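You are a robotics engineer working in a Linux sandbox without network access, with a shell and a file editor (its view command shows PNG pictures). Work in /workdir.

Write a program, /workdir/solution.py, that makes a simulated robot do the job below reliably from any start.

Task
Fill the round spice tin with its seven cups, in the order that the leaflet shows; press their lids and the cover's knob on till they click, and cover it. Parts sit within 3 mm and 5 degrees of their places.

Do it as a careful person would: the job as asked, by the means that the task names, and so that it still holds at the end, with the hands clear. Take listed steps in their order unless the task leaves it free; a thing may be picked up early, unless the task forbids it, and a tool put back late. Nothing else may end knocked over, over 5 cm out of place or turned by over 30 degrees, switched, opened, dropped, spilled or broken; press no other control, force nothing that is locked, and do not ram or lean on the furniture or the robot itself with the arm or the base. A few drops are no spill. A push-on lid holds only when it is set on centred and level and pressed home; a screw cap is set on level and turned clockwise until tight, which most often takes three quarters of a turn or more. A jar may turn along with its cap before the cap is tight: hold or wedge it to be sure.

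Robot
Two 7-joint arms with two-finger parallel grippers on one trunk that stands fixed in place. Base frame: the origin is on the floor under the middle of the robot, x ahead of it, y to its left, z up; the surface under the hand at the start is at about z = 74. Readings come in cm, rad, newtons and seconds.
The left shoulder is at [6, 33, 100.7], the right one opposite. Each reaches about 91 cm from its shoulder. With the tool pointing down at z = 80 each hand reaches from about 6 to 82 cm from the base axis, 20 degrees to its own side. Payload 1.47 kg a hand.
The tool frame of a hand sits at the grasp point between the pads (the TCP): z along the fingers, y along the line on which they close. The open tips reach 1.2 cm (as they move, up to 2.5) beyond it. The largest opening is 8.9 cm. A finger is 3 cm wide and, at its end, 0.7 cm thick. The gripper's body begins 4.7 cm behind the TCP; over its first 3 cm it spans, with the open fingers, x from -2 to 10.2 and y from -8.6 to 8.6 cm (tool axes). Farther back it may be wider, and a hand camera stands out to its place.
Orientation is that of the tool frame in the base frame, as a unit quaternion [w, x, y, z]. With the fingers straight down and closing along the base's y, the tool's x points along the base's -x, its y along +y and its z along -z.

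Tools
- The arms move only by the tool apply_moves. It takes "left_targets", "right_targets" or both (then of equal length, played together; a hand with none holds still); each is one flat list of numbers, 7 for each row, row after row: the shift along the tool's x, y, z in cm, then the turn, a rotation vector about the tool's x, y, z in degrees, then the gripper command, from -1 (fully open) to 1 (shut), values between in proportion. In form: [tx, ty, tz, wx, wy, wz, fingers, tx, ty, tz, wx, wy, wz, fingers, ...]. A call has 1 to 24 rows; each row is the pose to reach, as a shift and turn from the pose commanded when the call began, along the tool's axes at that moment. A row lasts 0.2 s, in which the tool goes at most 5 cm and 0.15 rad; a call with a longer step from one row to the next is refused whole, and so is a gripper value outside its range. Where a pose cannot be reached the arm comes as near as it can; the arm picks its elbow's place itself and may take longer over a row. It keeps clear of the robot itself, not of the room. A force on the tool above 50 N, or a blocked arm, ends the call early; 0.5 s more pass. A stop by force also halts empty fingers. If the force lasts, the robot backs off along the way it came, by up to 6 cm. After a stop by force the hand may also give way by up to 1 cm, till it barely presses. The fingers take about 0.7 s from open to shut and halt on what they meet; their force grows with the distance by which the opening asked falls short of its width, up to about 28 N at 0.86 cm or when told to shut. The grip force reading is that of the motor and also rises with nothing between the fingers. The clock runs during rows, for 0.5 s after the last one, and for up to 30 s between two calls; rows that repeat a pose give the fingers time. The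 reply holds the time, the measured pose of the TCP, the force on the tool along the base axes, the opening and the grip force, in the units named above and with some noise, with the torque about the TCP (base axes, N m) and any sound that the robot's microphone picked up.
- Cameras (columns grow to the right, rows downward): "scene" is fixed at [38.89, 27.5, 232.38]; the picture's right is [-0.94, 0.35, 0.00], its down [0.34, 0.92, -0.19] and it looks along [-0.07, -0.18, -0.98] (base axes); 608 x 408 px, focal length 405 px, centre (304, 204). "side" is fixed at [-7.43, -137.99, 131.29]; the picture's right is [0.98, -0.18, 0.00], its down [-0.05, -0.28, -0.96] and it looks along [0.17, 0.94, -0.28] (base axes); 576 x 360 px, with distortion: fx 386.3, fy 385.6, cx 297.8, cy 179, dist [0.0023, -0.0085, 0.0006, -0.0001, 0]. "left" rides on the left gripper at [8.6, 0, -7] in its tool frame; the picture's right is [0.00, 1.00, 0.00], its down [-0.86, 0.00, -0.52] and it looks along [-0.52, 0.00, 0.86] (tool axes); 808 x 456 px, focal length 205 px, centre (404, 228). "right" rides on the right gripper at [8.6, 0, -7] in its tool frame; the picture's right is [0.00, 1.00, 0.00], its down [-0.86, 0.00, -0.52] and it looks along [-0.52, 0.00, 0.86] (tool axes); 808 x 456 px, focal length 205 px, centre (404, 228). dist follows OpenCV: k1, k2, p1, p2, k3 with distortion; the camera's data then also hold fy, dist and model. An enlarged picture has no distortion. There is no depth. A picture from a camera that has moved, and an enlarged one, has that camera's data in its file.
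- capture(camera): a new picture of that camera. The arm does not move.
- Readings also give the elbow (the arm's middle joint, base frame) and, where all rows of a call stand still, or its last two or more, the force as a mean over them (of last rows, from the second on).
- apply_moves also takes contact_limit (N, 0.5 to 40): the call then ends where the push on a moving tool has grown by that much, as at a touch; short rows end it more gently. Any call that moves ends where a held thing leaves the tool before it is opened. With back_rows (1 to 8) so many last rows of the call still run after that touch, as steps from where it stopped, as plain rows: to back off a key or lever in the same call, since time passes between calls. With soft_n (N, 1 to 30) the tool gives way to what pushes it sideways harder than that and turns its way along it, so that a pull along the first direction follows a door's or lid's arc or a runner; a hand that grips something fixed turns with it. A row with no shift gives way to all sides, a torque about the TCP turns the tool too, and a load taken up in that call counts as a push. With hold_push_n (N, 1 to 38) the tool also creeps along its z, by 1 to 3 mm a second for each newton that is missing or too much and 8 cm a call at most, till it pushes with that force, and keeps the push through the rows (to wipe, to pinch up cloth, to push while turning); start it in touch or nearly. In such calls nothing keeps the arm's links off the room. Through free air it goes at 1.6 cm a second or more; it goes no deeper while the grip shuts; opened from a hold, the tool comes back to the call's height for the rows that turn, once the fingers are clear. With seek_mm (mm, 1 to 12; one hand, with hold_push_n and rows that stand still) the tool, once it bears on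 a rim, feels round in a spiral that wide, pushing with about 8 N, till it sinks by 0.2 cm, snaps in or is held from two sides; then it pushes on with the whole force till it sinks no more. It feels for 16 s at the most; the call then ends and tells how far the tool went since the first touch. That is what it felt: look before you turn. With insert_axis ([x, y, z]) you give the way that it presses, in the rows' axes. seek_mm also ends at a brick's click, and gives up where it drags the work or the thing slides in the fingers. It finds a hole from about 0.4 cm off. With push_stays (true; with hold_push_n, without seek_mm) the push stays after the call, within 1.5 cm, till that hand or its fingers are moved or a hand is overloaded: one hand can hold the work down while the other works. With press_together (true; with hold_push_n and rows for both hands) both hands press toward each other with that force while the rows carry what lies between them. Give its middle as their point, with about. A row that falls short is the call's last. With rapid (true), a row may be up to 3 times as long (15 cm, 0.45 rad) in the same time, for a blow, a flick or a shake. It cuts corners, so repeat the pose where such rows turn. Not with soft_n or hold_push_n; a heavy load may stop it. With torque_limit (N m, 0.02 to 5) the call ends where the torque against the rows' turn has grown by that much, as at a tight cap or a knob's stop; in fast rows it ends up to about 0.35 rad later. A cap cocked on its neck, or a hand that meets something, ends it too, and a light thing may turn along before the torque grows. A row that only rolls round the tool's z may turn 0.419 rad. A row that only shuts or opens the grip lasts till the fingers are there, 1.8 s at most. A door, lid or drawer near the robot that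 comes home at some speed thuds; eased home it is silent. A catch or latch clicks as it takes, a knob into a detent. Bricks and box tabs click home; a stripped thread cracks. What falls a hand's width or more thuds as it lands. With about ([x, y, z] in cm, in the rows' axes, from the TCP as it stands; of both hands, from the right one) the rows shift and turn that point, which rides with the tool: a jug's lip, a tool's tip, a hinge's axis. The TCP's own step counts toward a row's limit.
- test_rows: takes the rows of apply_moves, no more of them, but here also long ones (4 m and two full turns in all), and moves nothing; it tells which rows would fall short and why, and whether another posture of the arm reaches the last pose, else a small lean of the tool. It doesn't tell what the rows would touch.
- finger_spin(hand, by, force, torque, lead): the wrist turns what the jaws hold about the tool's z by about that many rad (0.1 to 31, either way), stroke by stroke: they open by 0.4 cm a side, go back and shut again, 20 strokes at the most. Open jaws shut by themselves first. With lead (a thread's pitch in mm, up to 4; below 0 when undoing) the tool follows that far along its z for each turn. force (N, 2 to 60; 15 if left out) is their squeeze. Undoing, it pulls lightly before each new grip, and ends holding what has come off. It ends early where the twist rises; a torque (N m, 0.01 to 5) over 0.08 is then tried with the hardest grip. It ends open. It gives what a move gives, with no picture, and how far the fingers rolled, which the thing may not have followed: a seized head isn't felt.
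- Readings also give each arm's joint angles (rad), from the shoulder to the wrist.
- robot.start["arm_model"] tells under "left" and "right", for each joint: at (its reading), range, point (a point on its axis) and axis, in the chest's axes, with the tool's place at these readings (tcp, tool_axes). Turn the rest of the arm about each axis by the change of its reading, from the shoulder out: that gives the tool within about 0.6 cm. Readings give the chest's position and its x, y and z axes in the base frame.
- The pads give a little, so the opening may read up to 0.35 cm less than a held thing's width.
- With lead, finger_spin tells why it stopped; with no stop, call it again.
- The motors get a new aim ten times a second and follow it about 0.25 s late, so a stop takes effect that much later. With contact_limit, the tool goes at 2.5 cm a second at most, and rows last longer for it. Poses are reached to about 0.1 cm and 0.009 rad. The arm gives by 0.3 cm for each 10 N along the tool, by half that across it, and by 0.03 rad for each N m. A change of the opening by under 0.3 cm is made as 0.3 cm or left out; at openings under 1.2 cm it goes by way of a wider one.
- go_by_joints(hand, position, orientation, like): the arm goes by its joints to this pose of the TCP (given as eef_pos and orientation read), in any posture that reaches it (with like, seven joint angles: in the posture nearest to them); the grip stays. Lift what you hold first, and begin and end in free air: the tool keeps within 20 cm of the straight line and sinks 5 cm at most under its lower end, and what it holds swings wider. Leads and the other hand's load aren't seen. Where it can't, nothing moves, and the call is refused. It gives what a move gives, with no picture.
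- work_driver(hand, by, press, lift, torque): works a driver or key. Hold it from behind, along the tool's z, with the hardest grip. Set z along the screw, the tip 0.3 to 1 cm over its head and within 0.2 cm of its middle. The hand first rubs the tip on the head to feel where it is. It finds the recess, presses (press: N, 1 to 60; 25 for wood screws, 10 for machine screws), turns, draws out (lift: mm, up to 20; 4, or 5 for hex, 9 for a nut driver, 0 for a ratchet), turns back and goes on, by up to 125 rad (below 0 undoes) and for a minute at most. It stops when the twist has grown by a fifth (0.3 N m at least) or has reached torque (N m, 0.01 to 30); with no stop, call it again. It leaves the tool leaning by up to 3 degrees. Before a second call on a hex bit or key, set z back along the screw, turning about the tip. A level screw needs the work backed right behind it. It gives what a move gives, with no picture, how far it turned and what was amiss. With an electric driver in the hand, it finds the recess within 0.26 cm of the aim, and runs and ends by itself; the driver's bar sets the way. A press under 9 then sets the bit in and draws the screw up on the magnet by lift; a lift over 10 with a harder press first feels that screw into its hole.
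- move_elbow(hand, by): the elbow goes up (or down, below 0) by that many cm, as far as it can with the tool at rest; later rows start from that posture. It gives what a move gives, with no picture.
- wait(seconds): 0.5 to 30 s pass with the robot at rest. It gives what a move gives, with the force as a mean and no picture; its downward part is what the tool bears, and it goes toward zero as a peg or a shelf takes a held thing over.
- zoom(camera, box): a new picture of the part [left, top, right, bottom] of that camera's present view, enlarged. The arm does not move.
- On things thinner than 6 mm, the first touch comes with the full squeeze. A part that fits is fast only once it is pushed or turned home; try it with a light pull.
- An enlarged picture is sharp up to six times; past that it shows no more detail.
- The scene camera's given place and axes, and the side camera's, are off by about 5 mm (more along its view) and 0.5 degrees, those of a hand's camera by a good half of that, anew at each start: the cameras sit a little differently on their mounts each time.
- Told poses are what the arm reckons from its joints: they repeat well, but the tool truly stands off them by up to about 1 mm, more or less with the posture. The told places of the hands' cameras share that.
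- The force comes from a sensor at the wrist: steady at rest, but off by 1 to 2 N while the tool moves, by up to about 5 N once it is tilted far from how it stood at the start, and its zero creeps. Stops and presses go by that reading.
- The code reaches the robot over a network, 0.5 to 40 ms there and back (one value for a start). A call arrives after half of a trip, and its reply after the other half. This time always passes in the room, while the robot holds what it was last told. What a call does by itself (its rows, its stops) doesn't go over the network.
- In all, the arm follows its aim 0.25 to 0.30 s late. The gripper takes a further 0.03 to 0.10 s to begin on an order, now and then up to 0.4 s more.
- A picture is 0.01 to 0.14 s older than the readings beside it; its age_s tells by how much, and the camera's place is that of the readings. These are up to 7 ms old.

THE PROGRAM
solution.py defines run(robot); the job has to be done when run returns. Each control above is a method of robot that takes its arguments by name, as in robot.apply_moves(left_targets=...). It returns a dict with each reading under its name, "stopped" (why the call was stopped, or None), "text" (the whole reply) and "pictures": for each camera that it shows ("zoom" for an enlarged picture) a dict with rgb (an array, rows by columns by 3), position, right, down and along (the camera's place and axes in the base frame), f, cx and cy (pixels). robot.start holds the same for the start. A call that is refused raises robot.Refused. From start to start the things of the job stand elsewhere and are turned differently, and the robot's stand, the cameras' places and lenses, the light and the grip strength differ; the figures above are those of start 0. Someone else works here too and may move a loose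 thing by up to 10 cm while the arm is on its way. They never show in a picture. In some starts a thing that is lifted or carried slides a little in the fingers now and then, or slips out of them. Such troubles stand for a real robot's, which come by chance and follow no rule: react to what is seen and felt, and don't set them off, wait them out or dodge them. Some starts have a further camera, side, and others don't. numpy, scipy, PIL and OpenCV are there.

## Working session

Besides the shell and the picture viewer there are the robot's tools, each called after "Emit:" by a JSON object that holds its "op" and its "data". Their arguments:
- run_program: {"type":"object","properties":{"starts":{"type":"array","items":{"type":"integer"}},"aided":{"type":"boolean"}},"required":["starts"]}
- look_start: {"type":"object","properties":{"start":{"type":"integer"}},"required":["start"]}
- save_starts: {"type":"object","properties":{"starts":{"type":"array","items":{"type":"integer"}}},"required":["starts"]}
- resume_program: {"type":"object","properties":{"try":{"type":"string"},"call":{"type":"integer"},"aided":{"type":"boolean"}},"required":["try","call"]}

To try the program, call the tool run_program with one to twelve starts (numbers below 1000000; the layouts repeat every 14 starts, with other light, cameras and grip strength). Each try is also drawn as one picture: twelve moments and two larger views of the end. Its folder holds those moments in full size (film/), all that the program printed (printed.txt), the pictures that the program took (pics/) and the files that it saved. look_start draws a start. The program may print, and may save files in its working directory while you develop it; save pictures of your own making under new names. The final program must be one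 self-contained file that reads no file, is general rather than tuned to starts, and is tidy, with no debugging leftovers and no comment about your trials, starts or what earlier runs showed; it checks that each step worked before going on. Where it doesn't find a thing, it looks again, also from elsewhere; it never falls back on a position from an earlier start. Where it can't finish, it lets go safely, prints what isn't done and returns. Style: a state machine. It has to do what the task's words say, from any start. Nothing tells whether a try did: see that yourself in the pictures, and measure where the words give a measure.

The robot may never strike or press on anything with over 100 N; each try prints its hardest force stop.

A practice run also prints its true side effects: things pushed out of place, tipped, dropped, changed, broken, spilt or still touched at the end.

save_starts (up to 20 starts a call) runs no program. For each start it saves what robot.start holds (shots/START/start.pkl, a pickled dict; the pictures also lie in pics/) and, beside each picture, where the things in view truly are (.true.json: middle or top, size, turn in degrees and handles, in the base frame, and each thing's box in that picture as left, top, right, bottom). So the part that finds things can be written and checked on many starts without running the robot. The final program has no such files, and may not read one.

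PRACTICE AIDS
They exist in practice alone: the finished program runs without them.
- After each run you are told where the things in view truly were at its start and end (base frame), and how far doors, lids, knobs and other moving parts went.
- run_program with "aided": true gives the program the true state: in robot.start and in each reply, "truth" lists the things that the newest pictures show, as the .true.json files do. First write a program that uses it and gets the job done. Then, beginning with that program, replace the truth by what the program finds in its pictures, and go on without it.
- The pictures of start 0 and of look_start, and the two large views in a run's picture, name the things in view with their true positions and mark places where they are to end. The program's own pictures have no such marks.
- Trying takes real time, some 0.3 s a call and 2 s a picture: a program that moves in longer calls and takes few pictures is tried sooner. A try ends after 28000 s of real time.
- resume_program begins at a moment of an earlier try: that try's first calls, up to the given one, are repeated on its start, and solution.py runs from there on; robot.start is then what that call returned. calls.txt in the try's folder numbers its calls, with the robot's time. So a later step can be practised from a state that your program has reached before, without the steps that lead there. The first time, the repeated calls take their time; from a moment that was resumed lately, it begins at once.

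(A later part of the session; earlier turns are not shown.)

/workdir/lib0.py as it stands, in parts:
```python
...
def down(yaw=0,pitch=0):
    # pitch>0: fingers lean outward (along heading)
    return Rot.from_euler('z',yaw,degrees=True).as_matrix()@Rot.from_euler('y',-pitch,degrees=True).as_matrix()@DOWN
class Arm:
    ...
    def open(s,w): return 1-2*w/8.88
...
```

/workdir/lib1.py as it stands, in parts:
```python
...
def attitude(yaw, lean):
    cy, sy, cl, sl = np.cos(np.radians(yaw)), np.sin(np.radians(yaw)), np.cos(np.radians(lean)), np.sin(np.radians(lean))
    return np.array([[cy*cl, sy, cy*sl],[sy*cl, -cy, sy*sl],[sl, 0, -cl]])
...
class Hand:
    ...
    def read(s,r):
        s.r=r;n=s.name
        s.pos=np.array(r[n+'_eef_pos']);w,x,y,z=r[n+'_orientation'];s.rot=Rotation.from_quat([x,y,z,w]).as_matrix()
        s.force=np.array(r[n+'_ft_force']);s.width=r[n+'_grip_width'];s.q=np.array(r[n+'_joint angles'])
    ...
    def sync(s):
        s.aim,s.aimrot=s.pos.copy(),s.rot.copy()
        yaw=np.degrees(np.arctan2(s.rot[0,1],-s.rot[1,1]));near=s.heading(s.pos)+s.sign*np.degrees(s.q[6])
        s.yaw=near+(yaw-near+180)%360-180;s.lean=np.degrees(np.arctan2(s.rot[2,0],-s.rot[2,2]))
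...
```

```bash
cd /workdir; ls runs; ls shots/0 shots/0/pics; cat shots/0/pics/000_right.true.json | head -c 3500; cat tmp/grid.py; cat tmp/kin2.py
```

```text
002_start0
003_start0
004_start0
005_start0
006_start0
007_start0
007_start1
007_start2
007_start3
007_start4
007_start5
007_start6
shots/0:
pics
start.pkl

shots/0/pics:
000_left.json
000_left.png
000_left.true.json
000_right.json
000_right.png
000_right.true.json
000_scene.json
000_scene.png
000_scene.true.json
000_side.json
000_side.png
000_side.true.json
{"time_s": 0.0, "things": [{"name": "turmeric cup", "centre": [49.8, 9.3, 76.0], "size": [4.6, 4.6, 4.0], "yaw": 69.0, "tilt": 0, "foot_top_z": [74.0, 78.0], "box": [521, 181, 557, 210]}, {"name": "chilli powder cup", "centre": [79.5, -31.6, 76.0], "size": [4.6, 4.6, 4.0], "yaw": 130.0, "tilt": 0, "foot_top_z": [74.0, 78.0], "box": [339, 287, 359, 310]}, {"name": "urad dal cup", "centre": [47.4, -14.9, 76.0], "size": [4.6, 4.6, 4.0], "yaw": -18.0, "tilt": 0, "foot_top_z": [74.0, 78.0], "box": [403, 168, 428, 198]}, {"name": "mustard seed cup", "centre": [48.1, -7.6, 76.0], "size": [4.6, 4.6, 4.0], "yaw": 92.0, "tilt": 0, "foot_top_z": [74.0, 78.0], "box": [439, 172, 467, 202]}, {"name": "masoor dal cup", "centre": [61.7, -30.0, 76.0], "size": [4.6, 4.6, 4.0], "yaw": 100.0, "tilt": 0, "foot_top_z": [74.0, 78.0], "box": [333, 232, 358, 258]}, {"name": "cardamom cup", "centre": [34.7, -10.8, 76.0], "size": [4.6, 4.6, 4.0], "yaw": -34.0, "tilt": 0, "foot_top_z": [74.0, 78.0], "box": [427, 86, 460, 122]}, {"name": "cumin cup", "centre": [48.3, 0.2, 76.0], "size": [4.6, 4.6, 4.0], "yaw": 101.0, "tilt": 0, "foot_top_z": [74.0, 78.0], "box": [478, 173, 511, 203]}, {"name": "big steel cover", "centre": [71.0, 25.7, 75.2], "size": [20.2, 20.2, 2.4], "yaw": 87.0, "tilt":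 0, "foot_top_z": [74.0, 76.3], "box": [530, 237, 618, 299]}, {"name": "window cup lid", "centre": [53.9, 17.6, 75.0], "size": [5.2, 5.1, 2.0], "yaw": -72.0, "tilt": 0, "foot_top_z": [74.0, 76.0], "box": [552, 199, 581, 222]}, {"name": "window cup lid", "centre": [41.6, 15.5, 75.0], "size": [5.2, 5.1, 2.0], "yaw": 76.0, "tilt": 0, "foot_top_z": [74.0, 76.0], "box": [566, 134, 601, 164]}, {"name": "window cup lid", "centre": [53.8, 30.5, 75.0], "size": [5.2, 5.1, 2.0], "yaw": 179.0, "tilt": 0, "foot_top_z": [74.0, 76.0], "box": [612, 198, 644, 222]}, {"name": "window cup lid", "centre": [91.5, -23.9, 75.0], "size": [5.2, 5.1, 2.0], "yaw": -48.0, "tilt": 0, "foot_top_z": [74.0, 76.0], "box": [373, 314, 390, 327]}, {"name": "window cup lid", "centre": [63.1, -22.3, 75.0], "size": [5.2, 5.1, 2.0], "yaw": -81.0, "tilt": 0, "foot_top_z": [74.0, 76.0], "box": [370, 235, 392, 255]}, {"name": "window cup lid", "centre": [71.2, -23.0, 75.0], "size": [5.2, 5.1, 2.0], "yaw": -25.0, "tilt": 0, "foot_top_z": [74.0, 76.0], "box": [370, 262, 390, 280]}, {"name": "window cup lid", "centre": [62.6, -11.9, 75.0], "size": [5.2, 5.1, 2.0], "yaw": -179.0, "tilt": 0, "foot_top_z": [74.0, 76.0], "box": [414, 234, 436, 254]}, {"name": "black cover knob", "centre": [76.0, -16.4, 75.4], "size": [2.8, 2.8, 2.7], "yaw": -174.0, "tilt": 0, "foot_top_z": [74.0, 76.7], "box": [400, 281, 411, 294]}]}import sys,numpy as np,cv2
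out=sys.argv[1];cols=int(sys.argv[2]);W=int(sys.argv[3]);fs=sys.argv[4:]
ims=[]
for f in fs:
    im=cv2.imread(f);h,w=im.shape[:2]
    im=cv2.resize(im,(W,int(h*W/w)),interpolation=cv2.INTER_AREA if W<w else cv2.INTER_CUBIC)
    cv2.putText(im,'/'.join(f.split('/')[-3::2])[:-4],(3,14),0,.45,(0,255,255),1)
    ims.append(im)
H=max(i.shape[0] for i in ims)
ims=[np.pad(i,((0,H-i.shape[0]),(0,0),(0,0))) for i in ims]
while len(ims)%cols: ims.append(ims[0]*0)
cv2.imwrite(out,np.vstack([np.hstack(ims[i:i+cols]) for i in range(0,len(ims),cols)]))
import sys;sys.path.insert(0,'.');sys.path.insert(0,'tmp')
from kin import *
d=pickle.load(open(f'shots/0/start.pkl','rb'))
K=Kin(d['arm_model']['left'])
def swivel(q):
    t,R,P,A=K.fk(q);a=P[4]-P[0];a/=np.linalg.norm(a);e=P[3]-P[0];s=np.cross(a,[0,0,1]);s/=np.linalg.norm(s);u=np.cross(s,a)
    return np.degrees(np.arctan2(e@s,e@u))
def house(q):
    t,R,P,A=K.fk(q);return P[3]+11*A[3]
def setsw(q,phi):
    p,R=K.fk(q)[:2]
    for i in range(400):
        t,Q,P,A=K.fk(q);J=np.vstack([np.cross(A,t-P).T/100,A.T]);n=np.linalg.svd(J)[2][-1]
        s=swivel(q)
        if abs(s-phi)<.5:break
        dn=(swivel(q+.01*n)-s)/.01
        q=K.step(q+n*np.clip((phi-s)/dn,-.08,.08),p,R)
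    return q
def path(q,a,b):
    out=[]
    for t in np.linspace(0,1,15)[1:]:
        x=np.array(a)+(np.array(b)-a)*t;q=K.step(q,x[:3],attitude(x[3],x[4]));out.append(q)
    return out
rng=np.random.default_rng(0)
q=K.q0.copy();a=[37.86,10.07,109.2,-180,0]
print(swivel(q),house(q))
qq=np.array([0.38,-0.37,0.04,2.05,0.08,1.47,-1.55]);print('contact',swivel(qq),house(qq))
for phi in (25,35,45):
    q=setsw(K.q0.copy(),phi);a=[37.86,10.07,109.2,-180,0];print('phi',phi,q,house(q))
    for i in range(16):
        if i%2: b=[65+rng.uniform(-6,6),3+rng.uniform(-6,6),84,-26+rng.uniform(-90,90),rng.choice([0,15])]
        else:
            p=[rng.uniform(32,55),rng.uniform(-15,36)];b=[*p,80,np.degrees(np.arctan2(p[1]-33,p[0]-6))+rng.uniform(-90,90),0]
        Q=path(q,a,b);q=Q[-1];a=b
        print(np.round(b),q,'sw %.0f..%.0f'%(min(map(swivel,Q)),swivel(q)),'hy %.1f'%max(house(x)[1] for x in Q),K.fk(q)[2][3]) if i%3==0 or i>13 else 0
```

```bash
cd /workdir; python tmp/grid.py tmp/a.png 3 640 runs/007_start0/pics/*zoom.png shots/0/pics/000_scene.png; python tmp/grid.py tmp/b.png 4 480 shots/{0..13}/pics/000_scene.png; ls shots/*/pics/*side.png
```

```text
shots/0/pics/000_side.png
shots/1/pics/000_side.png
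shots/10/pics/000_side.png
shots/11/pics/000_side.png
shots/12/pics/000_side.png
shots/13/pics/000_side.png
shots/2/pics/000_side.png
shots/3/pics/000_side.png
shots/4/pics/000_side.png
shots/5/pics/000_side.png
shots/6/pics/000_side.png
shots/7/pics/000_side.png
shots/8/pics/000_side.png
shots/9/pics/000_side.png
```

View /workdir/tmp/a.png

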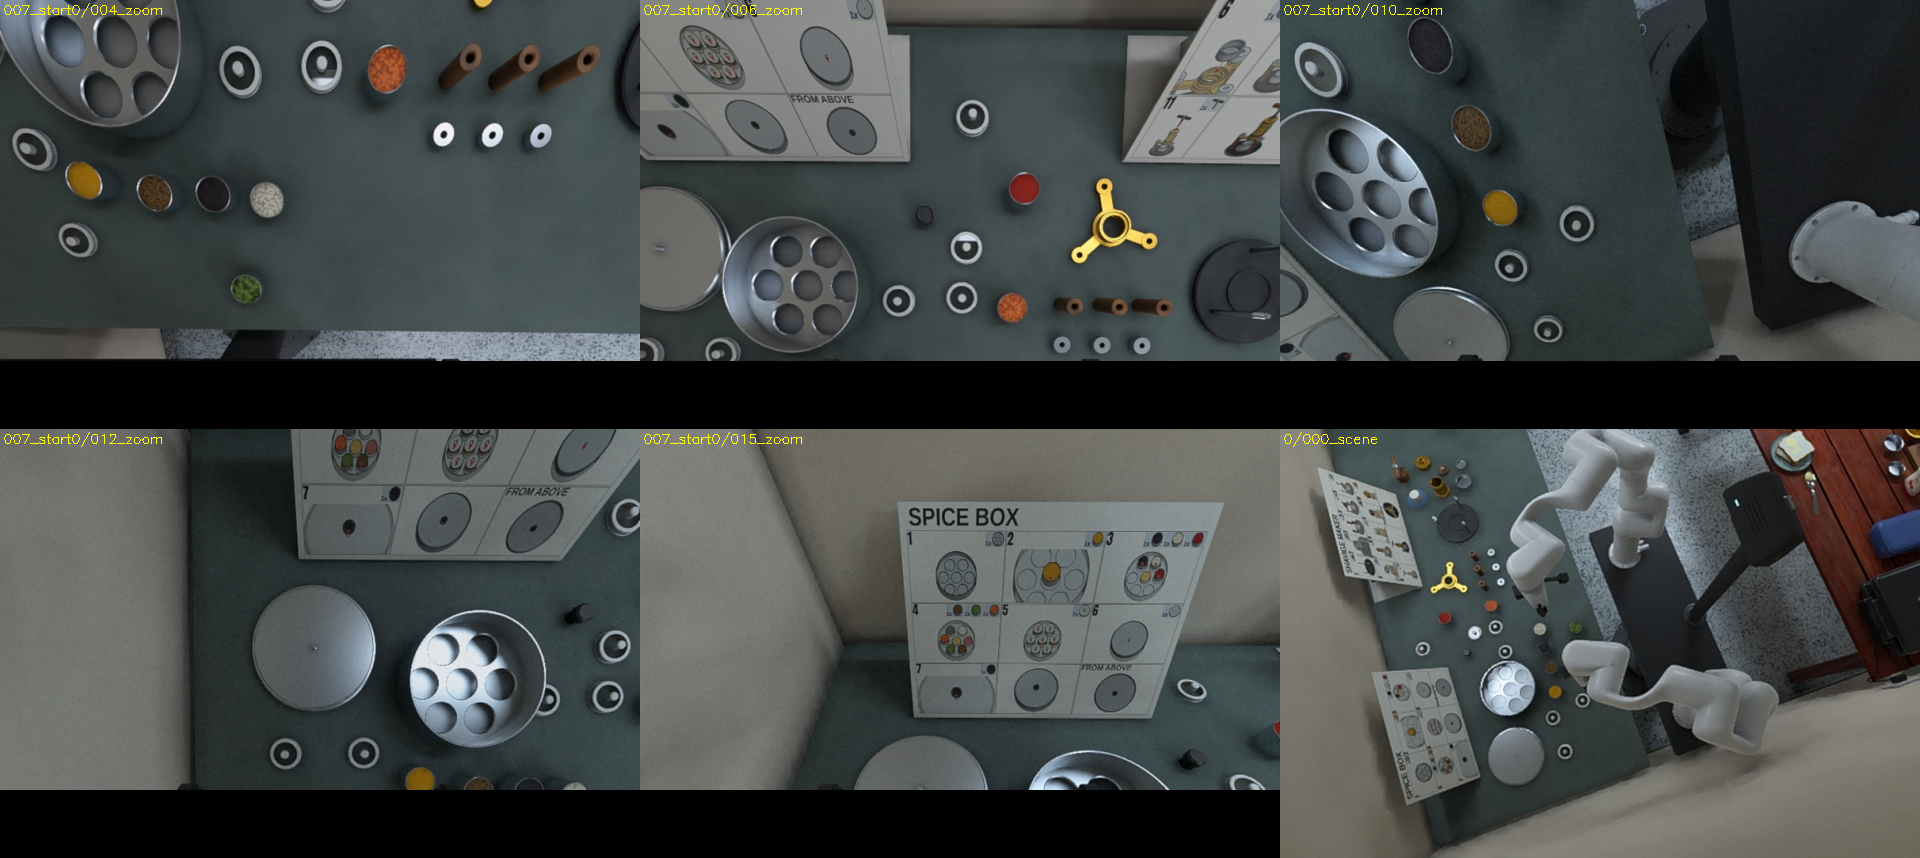

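View /workdir/tmp/b.png

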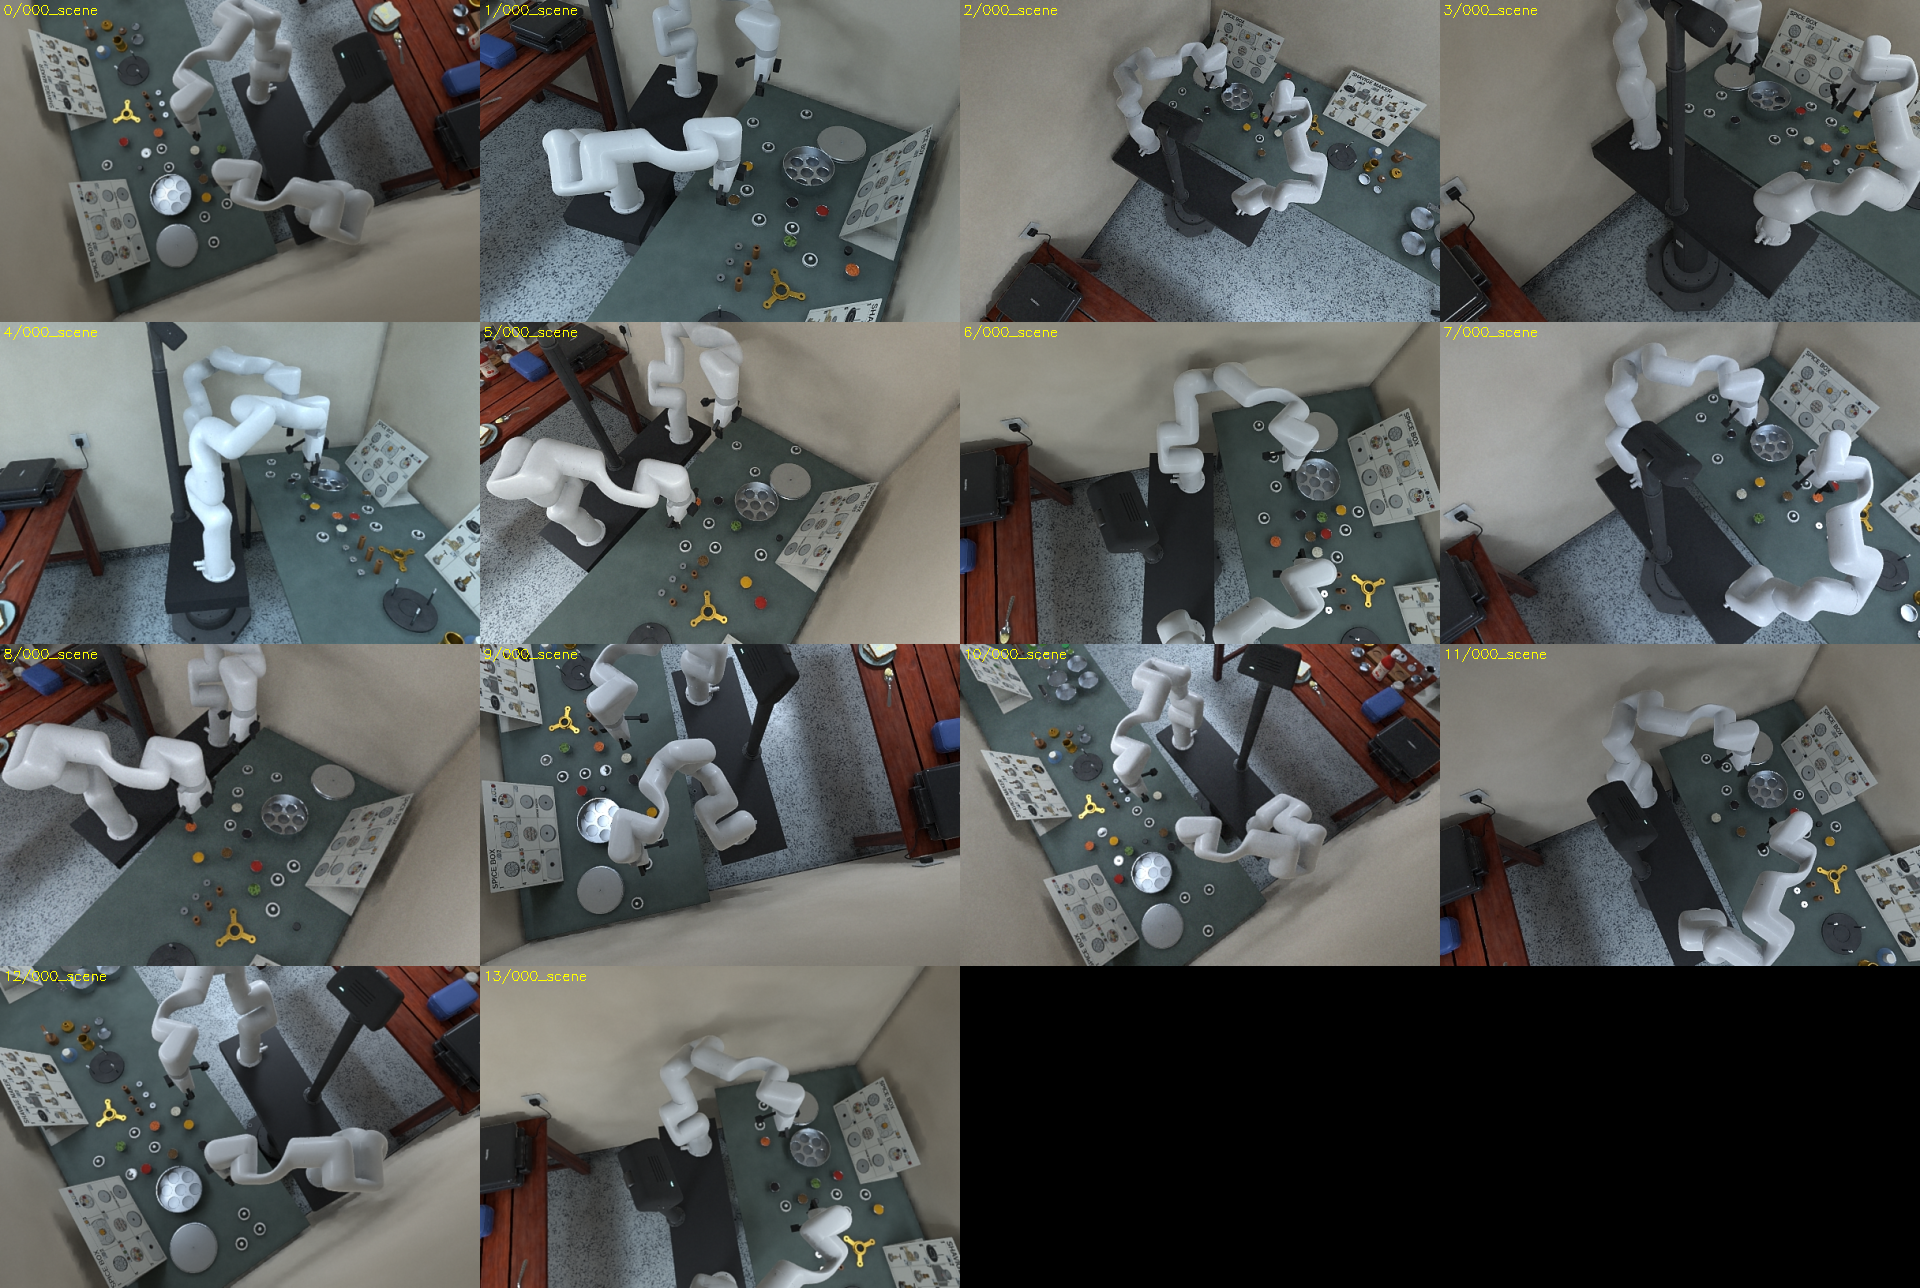

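```bash
cd /workdir; cat > kinlib.py <<'EOF'
class Kin:
    def __init__(s,m,sign):
        s.sign=sign
        s.q0=np.array(m['at']);s.pt=np.array(m['point'])+[0,0,100.7];s.ax=np.array(m['axis']);s.ax/=np.linalg.norm(s.ax,axis=1)[:,None]
        s.tcp=np.array(m['tcp'])+[0,0,100.7];s.R=np.array(m['tool_axes']).T;s.rng=np.array(m['range'])
    def fk(s,q):
        R=np.eye(3);t=np.zeros(3);P=[];A=[]
        for i in range(7):
            P.append(R@s.pt[i]+t);A.append(R@s.ax[i])
            Q=cv2.Rodrigues(A[-1]*(q[i]-s.q0[i]))[0];R=Q@R;t=Q@(t-P[-1])+P[-1]
        return R@s.tcp+t,R@s.R,np.array(P),np.array(A)
    def step(s,q,p,R):
        for it in range(20):
            t,Q,P,A=s.fk(q)
            e=np.r_[(p-t)/100,Rotation.from_matrix(R@Q.T).as_rotvec()]
            if np.linalg.norm(e)<1e-5:break
            J=np.vstack([np.cross(A,t-P).T/100,A.T])
            q=q+(J.T@np.linalg.solve(J@(J.T)+1e-5*np.eye(6),e))
        return q
    def swivel(s,q):
        t,R,P,A=s.fk(q);a=P[4]-P[0];a/=np.linalg.norm(a);e=P[3]-P[0];v=np.cross(a,[0,0,1]);v/=np.linalg.norm(v);u=np.cross(v,a)
        return s.sign*np.degrees(np.arctan2(e@v,e@u))
    def setsw(s,q,phi):
        p,R=s.fk(q)[:2]
        for i in range(400):
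            t,Q,P,A=s.fk(q);J=np.vstack([np.cross(A,t-P).T/100,A.T]);n=np.linalg.svd(J)[2][-1]
            w=s.swivel(q)
            if abs(w-phi)<.5:break
            dn=(s.swivel(q+.01*n)-w)/.01
            q=s.step(q+n*np.clip((phi-w)/dn,-.08,.08),p,R)
        return q
EOF
cat > exp.py <<'EOF'
import time
np.set_printoptions(precision=2,suppress=True,linewidth=170)
def quat(R):
    x,y,z,w=Rotation.from_matrix(R).as_quat();return [w,x,y,z]
def run(robot):
    L=Hand(robot,'left');K=Kin(robot.start['arm_model']['left'],1)
    print(K.rng, K.pt, K.ax)
    def show(tag,r):
        L.read(r);L.sync();print(tag,r['clock'],L.pos,round(L.yaw,1),round(L.lean,1),L.q,r['left_elbow'],'sw',round(K.swivel(L.q)),r['stopped'],r['text'][:150].replace('\n',' | '))
    def gbj(p,yaw,lean,sw):
        q=L.q.copy()
        for t in np.linspace(0,1,12)[1:]:
            q=K.setsw(K.step(q,L.pos+(np.array(p)-L.pos)*t,attitude(L.yaw+(yaw-L.yaw)*t,L.lean+(lean-L.lean)*t)),sw)
        print('like',q,K.fk(q)[2][3])
        try: show('gbj',robot.go_by_joints(hand='left',position=[float(x) for x in p],orientation=quat(attitude(yaw,lean)),like=[float(x) for x in q]))
        except robot.Refused as e: print('refused',e)
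    print(K.swivel(L.q))
    gbj(L.pos,L.yaw,0,35)
    show('elbow-5',robot.move_elbow(hand='left',by=-5))
    show('elbow+5',robot.move_elbow(hand='left',by=5))
    show('elbow+3',robot.move_elbow(hand='left',by=3))
    gbj([40,20,105],-90,0,30)
    gbj([45,25,105],0,10,30)
    gbj([55,20,100],0,45,40)
    gbj([65,2,92],-30,0,30)
    gbj([40,0,92],60,0,30)
    r=robot.test_rows(left_targets=[0,0,5,0,0,0,-1,0,50,0,0,0,0,-1]);print(r)
    robot.capture(camera='side')
    robot.capture(camera='scene')
EOF
cat lib1.py kinlib.py exp.py > solution.py
```

```text
(no output)
```

Emit:
{"op": "run_program", "data": {"starts": [0], "aided": true}}

```text
start 0: the program ran to its end; ended at 17 s after 12 calls; force stops 0; side effects: none; picture: runs/008_start0/film.png
truly, at the start (base frame, cm): turmeric cup middle [49.8, 9.3, 76.0], turned 69.0 degrees; chilli powder cup middle [79.5, -31.6, 76.0], turned 130.0 degrees; urad dal cup middle [47.4, -14.9, 76.0], turned -18.0 degrees; mustard seed cup middle [48.1, -7.6, 76.0], turned 92.0 degrees; masoor dal cup middle [61.7, -30.0, 76.0], turned 100.0 degrees; cardamom cup middle [34.7, -10.8, 76.0], turned -34.0 degrees; cumin cup middle [48.3, 0.2, 76.0], turned 101.0 degrees; big steel cover middle [71.0, 25.7, 75.2], turned 87.0 degrees; window cup lid middle [53.9, 17.6, 75.0], turned -72.0 degrees; window cup lid middle [41.6, 15.5, 75.0], turned 76.0 degrees; window cup lid middle [53.8, 30.5, 75.0], turned 179.0 degrees; window cup lid middle [91.5, -23.9, 75.0], turned -48.0 degrees; window cup lid middle [63.1, -22.3, 75.0], turned -81.0 degrees; window cup lid middle [71.2, -23.0, 75.0], turned -25.0 degrees; window cup lid middle [62.6, -11.9, 75.0], turned -179.0 degrees; black cover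 knob middle [76.0, -16.4, 75.4], turned -174.0 degrees
truly, at the end (base frame, cm): turmeric cup middle [49.8, 9.3, 76.0], turned 69.0 degrees; chilli powder cup middle [79.5, -31.6, 76.0], turned 130.0 degrees; urad dal cup middle [47.4, -14.9, 76.0], turned -18.0 degrees; mustard seed cup middle [48.1, -7.6, 76.0], turned 92.0 degrees; masoor dal cup middle [61.7, -30.0, 76.0], turned 100.0 degrees; cardamom cup middle [34.7, -10.8, 76.0], turned -34.0 degrees; cumin cup middle [48.3, 0.2, 76.0], turned 101.0 degrees; big steel cover middle [71.0, 25.7, 75.2], turned 87.0 degrees; window cup lid middle [53.9, 17.6, 75.0], turned -72.0 degrees; window cup lid middle [41.6, 15.5, 75.0], turned 76.0 degrees; window cup lid middle [53.8, 30.5, 75.0], turned 179.0 degrees; window cup lid middle [91.5, -23.9, 75.0], turned -48.0 degrees; window cup lid middle [63.1, -22.3, 75.0], turned -81.0 degrees; window cup lid middle [71.2, -23.0, 75.0], turned -25.0 degrees; window cup lid middle [62.6, -11.9, 75.0], turned -179.0 degrees; black cover knob middle [76.0, -16.4, 75.4], turned -174.0 degrees
ft hand would fall short: row 2 (row 2: the arm is stretched; short by 25.9 cm and 0.0 rad; no clear posture reaches the last pose from here)', 'left hand would fall short': 'row 2 (row 2: the arm is stretched; short by 25.9 cm and 0.0 rad; no clear posture reaches the last pose from here)', 'truth': [{'name': 'turmeric cup', 'centre': [49.8, 9.3, 76.0], 'size': [4.6, 4.6, 4.0], 'yaw': 69.0, 'tilt': 0, 'foot_top_z': [74.0, 78.0]}, {'name': 'chilli powder cup', 'centre': [79.5, -31.6, 76.0], 'size': [4.6, 4.6, 4.0], 'yaw': 130.0, 'tilt': 0, 'foot_top_z': [74.0, 78.0]}, {'name': 'urad dal cup', 'centre': [47.4, -14.9, 76.0], 'size': [4.6, 4.6, 4.0], 'yaw': -18.0, 'tilt': 0, 'foot_top_z':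 [74.0, 78.0]}, {'name': 'mustard seed cup', 'centre': [48.1, -7.6, 76.0], 'size': [4.6, 4.6, 4.0], 'yaw': 92.0, 'tilt': 0, 'foot_top_z': [74.0, 78.0]}, {'name': 'masoor dal cup', 'centre': [61.7, -30.0, 76.0], 'size': [4.6, 4.6, 4.0], 'yaw': 100.0, 'tilt': 0, 'foot_top_z': [74.0, 78.0]}, {'name': 'cardamom cup', 'centre': [34.7, -10.8, 76.0], 'size': [4.6, 4.6, 4.0], 'yaw': -34.0, 'tilt': 0, 'foot_top_z': [74.0, 78.0]}, {'name': 'cumin cup', 'centre': [48.3, 0.2, 76.0], 'size': [4.6, 4.6, 4.0], 'yaw': 101.0, 'tilt': 0, 'foot_top_z': [74.0, 78.0]}, {'name': 'big steel cover', 'centre': [71.0, 25.7, 75.2], 'size': [20.2, 20.2, 2.4], 'yaw': 87.0, 'tilt': 0, 'foot_top_z': [74.0, 76.3]}, {'name': 'window cup lid', 'centre': [53.9, 17.6, 75.0], 'size': [5.2, 5.1, 2.0], 'yaw': -72.0, 'tilt': 0, 'foot_top_z': [74.0, 76.0]}, {'name': 'window cup lid', 'centre': [41.6, 15.5, 75.0], 'size': [5.2, 5.1, 2.0], 'yaw': 76.0, 'tilt': 0, 'foot_top_z': [74.0, 76.0]}, {'name': 'window cup lid', 'centre': [53.8, 30.5, 75.0], 'size': [5.2, 5.1, 2.0], 'yaw': 179.0, 'tilt': 0, 'foot_top_z': [74.0, 76.0]}, {'name': 'window cup lid', 'centre': [91.5, -23.9, 75.0], 'size': [5.2, 5.1, 2.0], 'yaw': -48.0, 'tilt': 0, 'foot_top_z': [74.0, 76.0]}, {'name': 'window cup lid', 'centre': [63.1, -22.3, 75.0], 'size': [5.2, 5.1, 2.0], 'yaw': -81.0, 'tilt': 0, 'foot_top_z': [74.0, 76.0]}, {'name': 'window cup lid', 'centre': [71.2, -23.0, 75.0], 'size': [5.2, 5.1, 2.0], 'yaw': -25.0, 'tilt': 0, 'foot_top_z': [74.0, 76.0]}, {'name': 'window cup lid', 'centre': [62.6, -11.9, 75.0], 'size': [5.2, 5.1, 2.0], 'yaw': -179.0, 'tilt': 0, 'foot_top_z': [74.0, 76.0]}, {'name': 'black cover knob', 'centre': [76.0, -16.4, 75.4], 'size': [2.8, 2.8, 2.7], 'yaw': -174.0, 'tilt': 0, 'foot_top_z': [74.0, 76.7]}], 'pictures':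 {}}
```

```bash
cd /workdir; cut -c1-330 runs/008_start0/printed.txt | head -60; cat runs/008_start0/calls.txt | cut -c1-150
```

```text
[[-3.05  3.05]
 [-2.02  2.06]
 [-3.05  3.05]
 [-0.05  3.16]
 [-3.05  3.05]
 [-1.66  3.11]
 [-3.05  3.05]] [[  6.    33.   100.7 ]
 [  6.    33.   100.7 ]
 [ -0.17  38.52 128.81]
 [  3.88  35.52 130.28]
 [ 31.86  14.61 133.91]
 [ 31.86  14.61 133.91]
 [ 37.9   10.04 124.2 ]] [[ 0.    0.   -1.  ]
 [ 0.67  0.75  0.  ]
 [ 0.21 -0.19 -0.96]
 [ 0.6   0.8  -0.03]
 [-0.79  0.6   0.12]
 [ 0.6   0.8   0.  ]
 [ 0.   -0.    1.  ]]
-2.078215271494168
like [-0.57 -0.54  0.89  1.96  0.41  1.55 -2.9 ] [ -2.22  22.96 127.49]
gbj 2.2 [ 37.82  10.07 109.23] -179.5 0.2 [-0.48 -0.49  0.84  1.96  0.36  1.53 -2.85] [-1.8, 24.51, 128.2] sw 30 None clock: 2.2 | left_eef_pos: [37.82, 10.07, 109.23] | left_orientation: [-0.002, -0.004, 1.0, 0.001] | left_ft_force: [0.0, -0.1, 0.2] | left_wrist_torque: [0.0
elbow-5 3.4 [ 37.8   10.06 109.23] -179.5 0.1 [-0.8  -0.72  0.97  1.94  0.58  1.65 -3.05] [-2.89, 17.71, 124.7] sw 51 None clock: 3.4 | left_eef_pos: [37.8, 10.06, 109.23] | left_orientation: [-0.001, -0.004, 1.0, 0.001] | left_ft_force: [-0.2, -0.1, -0.1] | left_wrist_torque: [0.
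elbow+5 4.6 [ 37.82  10.09 109.19] -179.5 0.1 [-0.29 -0.41  0.73  1.97  0.27  1.5  -2.77] [-0.8, 27.31, 129.09] sw 23 None clock: 4.6 | left_eef_pos: [37.82, 10.09, 109.19] | left_orientation: [-0.001, -0.004, 1.0, 0.001] | left_ft_force: [0.0, 0.0, 0.1] | left_wrist_torque: [0.0,
elbow+3 5.6 [ 37.82  10.08 109.2 ] -179.5 0.1 [-0.1  -0.36  0.59  1.97  0.2   1.48 -2.69] [0.11, 29.5, 129.71] sw 16 None clock: 5.6 | left_eef_pos: [37.82, 10.08, 109.2] | left_orientation: [-0.001, -0.004, 1.0, 0.001] | left_ft_force: [-0.1, -0.1, 0.1] | left_wrist_torque: [0.0
like [-0.57 -0.57  0.73  2.17  0.37  1.42 -1.56] [ -2.5   23.34 127.54]
gbj 7.7 [ 40.03  20.07 104.97] -89.8 0.2 [-0.5  -0.53  0.68  2.17  0.33  1.41 -1.52] [-2.38, 24.7, 127.99] sw 27 None clock: 7.7 | left_eef_pos: [40.03, 20.07, 104.97] | left_orientation: [0.002, 0.708, -0.706, 0.001] | left_ft_force: [-0.1, -0.1, 0.2] | left_wrist_torque: [0
like [-0.69 -0.58  0.72  2.24  0.4   1.21 -0.14] [ -1.76  22.16 127.31]
gbj 10.1 [ 44.97  25.05 105.  ] 0.0 10.1 [-0.64 -0.57  0.69  2.24  0.38  1.2  -0.12] [-1.89, 22.91, 127.6] sw 28 None clock: 10.1 | left_eef_pos: [44.97, 25.05, 105.0] | left_orientation: [0.0, 0.996, 0.0, 0.088] | left_ft_force: [-0.3, -0.1, 0.1] | left_wrist_torque: [0.01, 
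like [-0.93 -0.68  1.27  2.46  1.16  0.31 -0.5 ] [ -0.27  16.2  124.46]
gbj 12.0 [55.   19.98 99.99] -0.1 45.0 [-0.91 -0.64  1.26  2.47  1.1   0.27 -0.47] [-0.09, 17.19, 125.2] sw 37 None clock: 12.0 | left_eef_pos: [55.0, 19.98, 99.99] | left_orientation: [0.0, 0.924, -0.001, 0.383] | left_ft_force: [-1.0, 0.4, 1.8] | left_wrist_torque: [-0.01
like [-2.29 -0.86  2.45  1.06  0.51  1.38 -0.27] [ 24.82  16.39 116.7 ]
gbj 14.3 [65.02  1.96 91.91] -29.9 -0.1 [-2.25 -0.89  2.38  1.05  0.58  1.4  -0.29] [24.71, 15.79, 116.19] sw 34 None clock: 14.3 | left_eef_pos: [65.02, 1.96, 91.91] | left_orientation: [0.001, 0.966, -0.258, -0.001] | left_ft_force: [0.1, -0.1, -0.1] | left_wrist_torque: [0
like [-1.01 -0.49  1.64  2.08  0.56  1.1   1.41] [  2.96  18.27 126.39]
gbj 17.0 [39.97  0.06 92.  ] 60.1 -0.2 [-1.   -0.5   1.63  2.08  0.57  1.1   1.4 ] [2.8, 18.2, 126.28] sw 31 None clock: 17.0 | left_eef_pos: [39.97, 0.06, 92.0] | left_orientation: [0.002, 0.866, 0.501, -0.001] | left_ft_force: [0.0, -0.1, -0.2] | left_wrist_torque: [0.0
{'stopped': None, 'text': 'left hand would fall short: row 2 (row 2: the arm is stretched; short by 25.9 cm and 0.0 rad; no clear posture reaches the last pose from here)', 'left hand would fall short': 'row 2 (row 2: the arm is stretched; short by 25.9 cm and 0.0 rad; no clear posture reaches the last pose from here)', 'truth':
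1 2.2 s go_by_joints
2 3.4 s move_elbow
3 4.6 s move_elbow
4 5.6 s move_elbow
5 7.7 s go_by_joints
6 10.1 s go_by_joints
7 12.0 s go_by_joints
8 14.3 s go_by_joints
9 17.0 s go_by_joints
10 17.0 s test_rows
11 17.0 s capture
12 17.0 s capture
```

View /workdir/runs/008_start0/film.png

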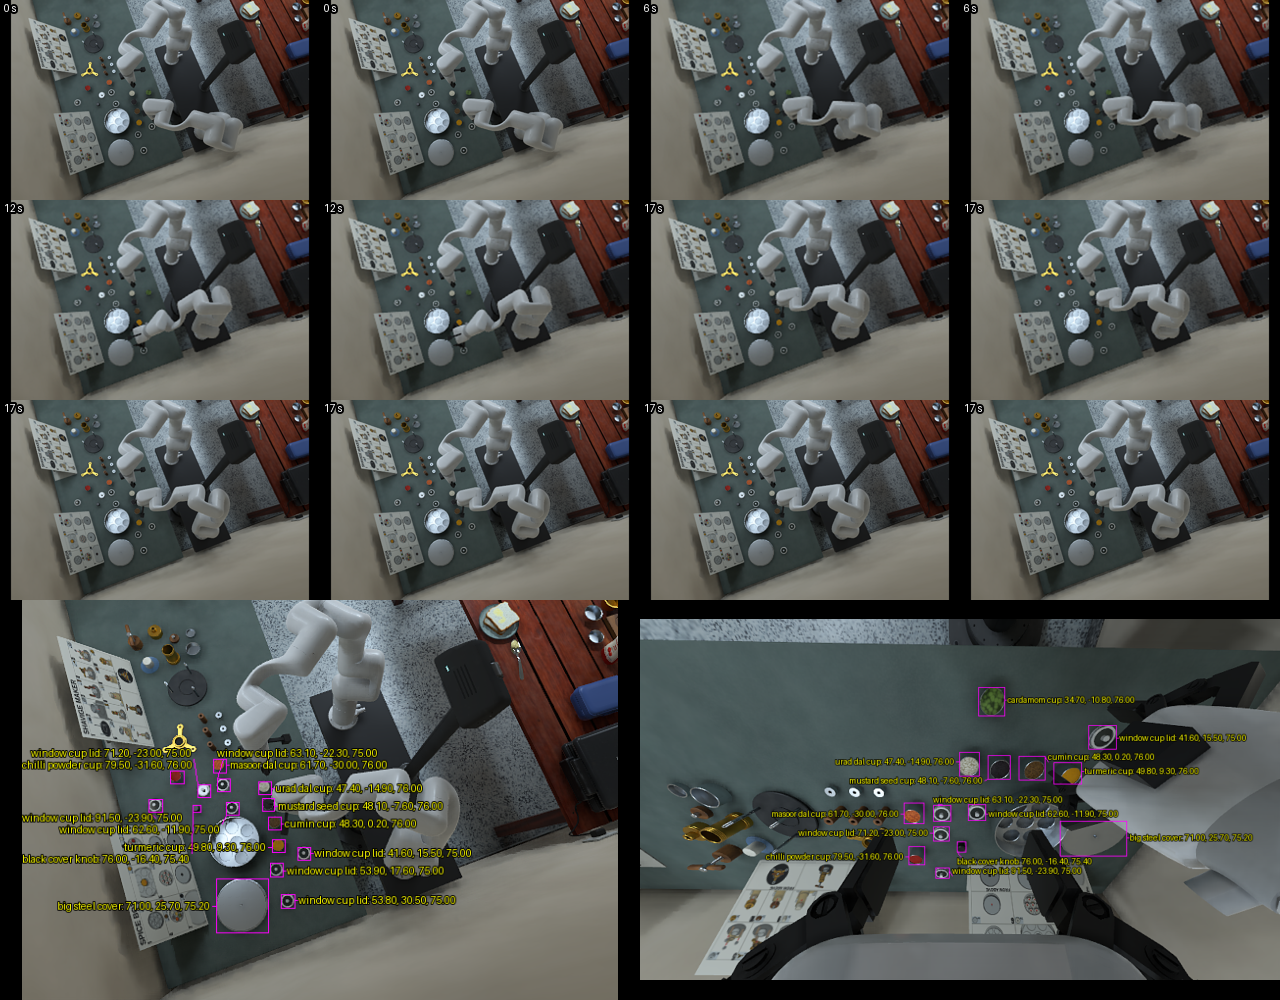

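```bash
mkdir -p /workdir/src; cd /workdir; cat > src/p1_head.py <<'EOF'
"""Fill the spice tin as its leaflet shows, press the lids and the knob home, and cover the tin.

Lengths are in cm, forces in N, and angles in degrees unless they are joint angles.
"""
from collections import namedtuple
from dataclasses import dataclass

import cv2
import numpy as np
from scipy.optimize import least_squares, linear_sum_assignment
from scipy.spatial.transform import Rotation

TABLE = 74.0
UP = np.array([0.0, 0.0, 1.0])
FULLY_OPEN = 8.88


class Trouble(Exception):
    """A step did not go as it should."""


def unit(angle):
    """Level unit vectors (x, y) for directions in degrees."""
    angle = np.radians(angle)
    return np.stack([np.cos(angle), np.sin(angle)], -1)


def bearing(vector):
    return np.degrees(np.arctan2(vector[..., 1], vector[..., 0]))


def wrap(angle, period=360.0):
    return (angle + period / 2) % period - period / 2


def length(vector):
    return np.linalg.norm(vector, axis=-1)


def at_height(xy, z):
    xy = np.asarray(xy, float)[..., :2]
    return np.concatenate([xy, np.broadcast_to(z, xy.shape[:-1])[..., None]], -1)


def attitude(yaw, lean):
    """Tool axes: the camera stands out toward yaw, and the fingers lean that way from straight down."""
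    yaw, lean = np.broadcast_arrays(np.radians(yaw), np.radians(lean))
    cy, sy, cl, sl = np.cos(yaw), np.sin(yaw), np.cos(lean), np.sin(lean)
    rows = [[cy * cl, sy, cy * sl], [sy * cl, -cy, sy * sl], [sl, 0 * sl, -cl]]
    return np.moveaxis(np.array(rows), (0, 1), (-2, -1))

EOF
cat > tmp/ik.py <<'EOF'
exec(open('src/p1_head.py').read())
import pickle,time
np.set_printoptions(precision=2,suppress=True,linewidth=170)
class Chain:
    def __init__(self, start, side):
        model = start["arm_model"][side]
        origin, chest = np.array(start["chest position"]), np.array(start["chest axes"])
        self.rest = np.array(model["at"])
        self.limits = np.array(model["range"])
        self.points = origin + np.array(model["point"]) @ chest
        self.axes = np.array(model["axis"]) @ chest
        self.axes /= length(self.axes)[:, None]
        self.tcp = origin + np.array(model["tcp"]) @ chest
        self.tool = (np.array(model["tool_axes"]) @ chest).T
        self.shoulder = self.points[1]
    def forward(self, joints):
        count = len(joints)
        rot, shift = np.tile(np.eye(3), (count, 1, 1)), np.zeros((count, 3))
        points, axes = np.zeros((2, count, 7, 3))
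        for i in range(7):
            points[:, i], axes[:, i] = rot @ self.points[i] + shift, rot @ self.axes[i]
            turn = Rotation.from_rotvec(axes[:, i] * (joints[:, [i]] - self.rest[i])).as_matrix()
            rot = turn @ rot
            shift = np.einsum("nij,nj->ni", turn, shift - points[:, i]) + points[:, i]
        return rot @ self.tcp + shift, rot @ self.tool, points, axes
    def solve(self, pos, yaw, lean,k=1.5,m=.6):
        rot = attitude(yaw, lean)
        heading = bearing(pos - self.shoulder)
        sense = self.axes[0, 2]
        joints = np.tile([0, .3, 0, 1.5, 0, 1.0, 0], (len(pos), 1))
        joints[:, 0] = sense * np.radians(heading)
        joints[:, 6] = -sense * np.radians(wrap(yaw - heading))
        for it in range(25):
            tcp, tool, points, axes = self.forward(joints)
            t=np.tanh(k*joints[:,1]/m)
            error = np.c_[(pos - tcp) / 50, Rotation.from_matrix(rot @ tool.transpose(0, 2, 1)).as_rotvec(), -(joints[:, 2] + m*t)]
            jac = np.zeros((len(pos), 7, 7))
            jac[:, :6] = np.concatenate([np.cross(axes, tcp[:, None] - points) / 50, axes], 2).transpose(0, 2, 1)
            jac[:, 6, 1], jac[:, 6, 2] = k*(1-t*t), 1
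            step = np.linalg.solve(jac.transpose(0, 2, 1) @ jac + 1e-4 * np.eye(7), np.einsum("nij,ni->nj", jac, error)[..., None])[..., 0]
            joints += step / np.maximum(1, length(step) / .5)[:, None]
        return joints, length(error)<2e-3
if __name__=='__main__':
    d=pickle.load(open('shots/0/start.pkl','rb'))
    C=Chain(d,'left')
    for k,m in ((1.5,.6),(2.5,.8)):
      print('housing y',k,m)
      for z in (78,92,110):
        for y in (-20,0,20,35,55):
            xs=np.arange(30,85,8.);P=np.c_[xs,xs*0+y,xs*0+z]
            t=time.time();q,ok=C.solve(P,bearing(P-C.shoulder),0*xs,k,m)
            _,_,p,a=C.forward(q)
            print(z,y,np.where(ok,(p[:,3]+11*a[:,3])[:,1],np.nan).round(1))
    for side in ('left','right'):
      C=Chain(d,side)
      for z in (77,90):
        print(side,'q6,q4 for z',z)
        rs=np.arange(50,90,3.);print('   ',rs)
        for lean in (0,10,20,30,40,50):
            P=at_height(C.shoulder[:2]+rs[:,None]*unit(0),z)
            q,ok=C.solve(P,rs*0,rs*0+lean)
            print(lean,np.where(ok,q[:,5],np.nan),np.where(ok,q[:,3],np.nan)[-8:])
EOF
python tmp/ik.py
```

```text
housing y 1.5 0.6
78 -20 [14.6 13.9 13.7 15.4  nan  nan  nan]
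78 0 [30.8 28.4 25.3 22.9 22.2 25.7  nan]
78 20 [41.3 41.3 38.6 34.1 30.8 30.3  nan]
78 35 [39.  43.8 43.6 40.  36.7 36.  40.8]
78 55 [43.2 46.4 46.1 44.2 43.3 44.7  nan]
92 -20 [20.8 19.1 17.5  nan  nan  nan  nan]
92 0 [38.2 36.5 33.3 29.  26.   nan  nan]
92 20 [37.6 40.2 42.3 40.5 35.9 33.3  nan]
92 35 [25.3 35.1 42.7 44.  40.9 38.4  nan]
92 55 [29.8 39.7 45.3 46.1 44.7 45.9  nan]
110 -20 [21.9 19.6  nan  nan  nan  nan  nan]
110 0 [39.8 38.  34.9 30.4  nan  nan  nan]
110 20 [28.2 37.5 42.1 41.5 37.3  nan  nan]
110 35 [ nan 29.3 40.7 44.2 41.9  nan  nan]
110 55 [23.9 35.9 44.  46.3 46.3  nan  nan]
housing y 2.5 0.8
78 -20 [12.8 11.9 11.7 14.   nan  nan  nan]
78 0 [30.2 26.2 21.9 19.3 19.  24.1  nan]
78 20 [39.6 41.3 37.3 30.  26.6 26.8  nan]
78 35 [35.9 43.6 42.9 36.2 32.2 32.2 39. ]
78 55 [43.1 46.1 43.6 40.2 39.4 41.7  nan]
92 -20 [19.7 17.5 16.   nan  nan  nan  nan]
92 0 [37.9 36.4 32.4 26.4 23.5  nan  nan]
92 20 [29.9 35.9 42.  40.  33.  30.4  nan]
92 35 [15.5 29.1 41.7 43.8 38.1 35.4  nan]
92 55 [25.5 38.3 45.3 44.6 41.6 43.4  nan]
110 -20 [21.5 19.1  nan  nan  nan  nan  nan]
110 0 [38.8 38.  34.6 28.9  nan  nan  nan]
110 20 [ nan 26.5 40.9 41.4 35.3  nan  nan]
110 35 [ nan  nan 37.5 44.2 40.1  nan  nan]
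110 55 [ nan 31.9 43.9 45.4 44.2  nan  nan]
left q6,q4 for z 77
    [50. 53. 56. 59. 62. 65. 68. 71. 74. 77. 80. 83. 86. 89.]
0 [0.64 0.71 0.78 0.85 0.93 1.01 1.11 1.24  nan  nan  nan  nan  nan  nan] [1.12 0.8   nan  nan  nan  nan  nan  nan]
10 [0.37 0.43 0.5  0.57 0.64 0.72 0.8  0.88 0.99  nan  nan  nan  nan  nan] [1.41 1.21 0.94  nan  nan  nan  nan  nan]
20 [0.14 0.2  0.27 0.33 0.4  0.46 0.52 0.59 0.67 0.77 0.93  nan  nan  nan] [1.6  1.44 1.25 1.01 0.58  nan  nan  nan]
30 [-0.33  0.12  0.16  0.2   0.24  0.28  0.32  0.37  0.43  0.49  0.57  0.71   nan   nan] [1.7  1.56 1.41 1.23 1.   0.6   nan  nan]
40 [-0.65 -0.6   0.18  0.19  0.2   0.21  0.23  0.25  0.27  0.3   0.34  0.4    nan   nan] [1.69 1.58 1.45 1.31 1.14 0.9   nan  nan]
50 [-0.98 -0.91 -0.84 -0.78  0.31  0.29  0.26  0.24  0.22  0.21  0.21  0.22  0.26   nan] [1.68 1.56 1.42 1.28 1.13 0.94 0.65  nan]
left q6,q4 for z 90
    [50. 53. 56. 59. 62. 65. 68. 71. 74. 77. 80. 83. 86. 89.]
0 [0.94 0.98 1.03 1.09 1.16 1.25 1.36 1.59  nan  nan  nan  nan  nan  nan] [0.98 0.42  nan  nan  nan  nan  nan  nan]
10 [0.68 0.71 0.74 0.79 0.85 0.93 1.01 1.1  1.24  nan  nan  nan  nan  nan] [1.35 1.12 0.8   nan  nan  nan  nan  nan]
20 [0.41 0.43 0.46 0.5  0.56 0.62 0.69 0.77 0.86 0.97  nan  nan  nan  nan] [1.6  1.42 1.22 0.95  nan  nan  nan  nan]
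30 [0.13 0.14 0.17 0.21 0.26 0.33 0.4  0.48 0.55 0.64 0.73 0.9   nan  nan] [1.78 1.62 1.46 1.26 1.02 0.59  nan  nan]
40 [-0.19 -0.16   nan -0.02  0.04  0.11  0.18  0.24  0.3   0.37  0.44  0.53  0.68   nan] [1.86 1.72 1.58 1.42 1.24 1.01 0.59  nan]
50 [-0.52 -0.49 -0.46 -0.43 -0.4   0.07  0.1   0.13  0.17  0.2   0.24  0.29  0.36   nan] [1.78 1.69 1.58 1.45 1.31 1.13 0.89  nan]
right q6,q4 for z 77
    [50. 53. 56. 59. 62. 65. 68. 71. 74. 77. 80. 83. 86. 89.]
0 [0.64 0.71 0.78 0.85 0.93 1.01 1.11 1.24  nan  nan  nan  nan  nan  nan] [1.12 0.8   nan  nan  nan  nan  nan  nan]
10 [0.37 0.43 0.5  0.57 0.64 0.72 0.8  0.88 0.99  nan  nan  nan  nan  nan] [1.41 1.21 0.95  nan  nan  nan  nan  nan]
20 [0.14 0.2  0.27 0.33 0.4  0.46 0.52 0.59 0.67 0.77 0.93  nan  nan  nan] [1.6  1.44 1.25 1.01 0.58  nan  nan  nan]
30 [-0.33  0.12  0.16  0.2   0.24  0.28  0.32  0.37  0.43  0.49  0.57  0.71   nan   nan] [1.7  1.56 1.41 1.23 1.   0.6   nan  nan]
40 [-0.65 -0.6   0.18  0.19  0.2   0.21  0.23  0.25  0.27  0.3   0.34  0.4    nan   nan] [1.69 1.58 1.45 1.31 1.14 0.9   nan  nan]
50 [-0.98 -0.91 -0.84 -0.78  0.31  0.29  0.26  0.24  0.22  0.21  0.21  0.22  0.26   nan] [1.68 1.56 1.42 1.28 1.13 0.94 0.66  nan]
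right q6,q4 for z 90
    [50. 53. 56. 59. 62. 65. 68. 71. 74. 77. 80. 83. 86. 89.]
0 [0.94 0.98 1.03 1.09 1.16 1.25 1.36 1.59  nan  nan  nan  nan  nan  nan] [0.98 0.42  nan  nan  nan  nan  nan  nan]
10 [0.68 0.71 0.74 0.79 0.85 0.93 1.01 1.1  1.24  nan  nan  nan  nan  nan] [1.35 1.12 0.8   nan  nan  nan  nan  nan]
20 [0.41 0.43 0.46 0.5  0.56 0.62 0.69 0.77 0.86 0.97  nan  nan  nan  nan] [1.6  1.42 1.22 0.95  nan  nan  nan  nan]
30 [0.13 0.14 0.17 0.21 0.26 0.33 0.4  0.48 0.55 0.64 0.73 0.9   nan  nan] [1.78 1.62 1.46 1.26 1.02 0.59  nan  nan]
40 [-0.19 -0.16   nan -0.02  0.04  0.11  0.18  0.24  0.3   0.37  0.44  0.53  0.67   nan] [1.86 1.73 1.58 1.43 1.24 1.01 0.59  nan]
50 [-0.52 -0.49 -0.46 -0.43 -0.4   0.07  0.1   0.13  0.17  0.2   0.24  0.29  0.36   nan] [1.78 1.69 1.58 1.45 1.31 1.13 0.89  nan]
```

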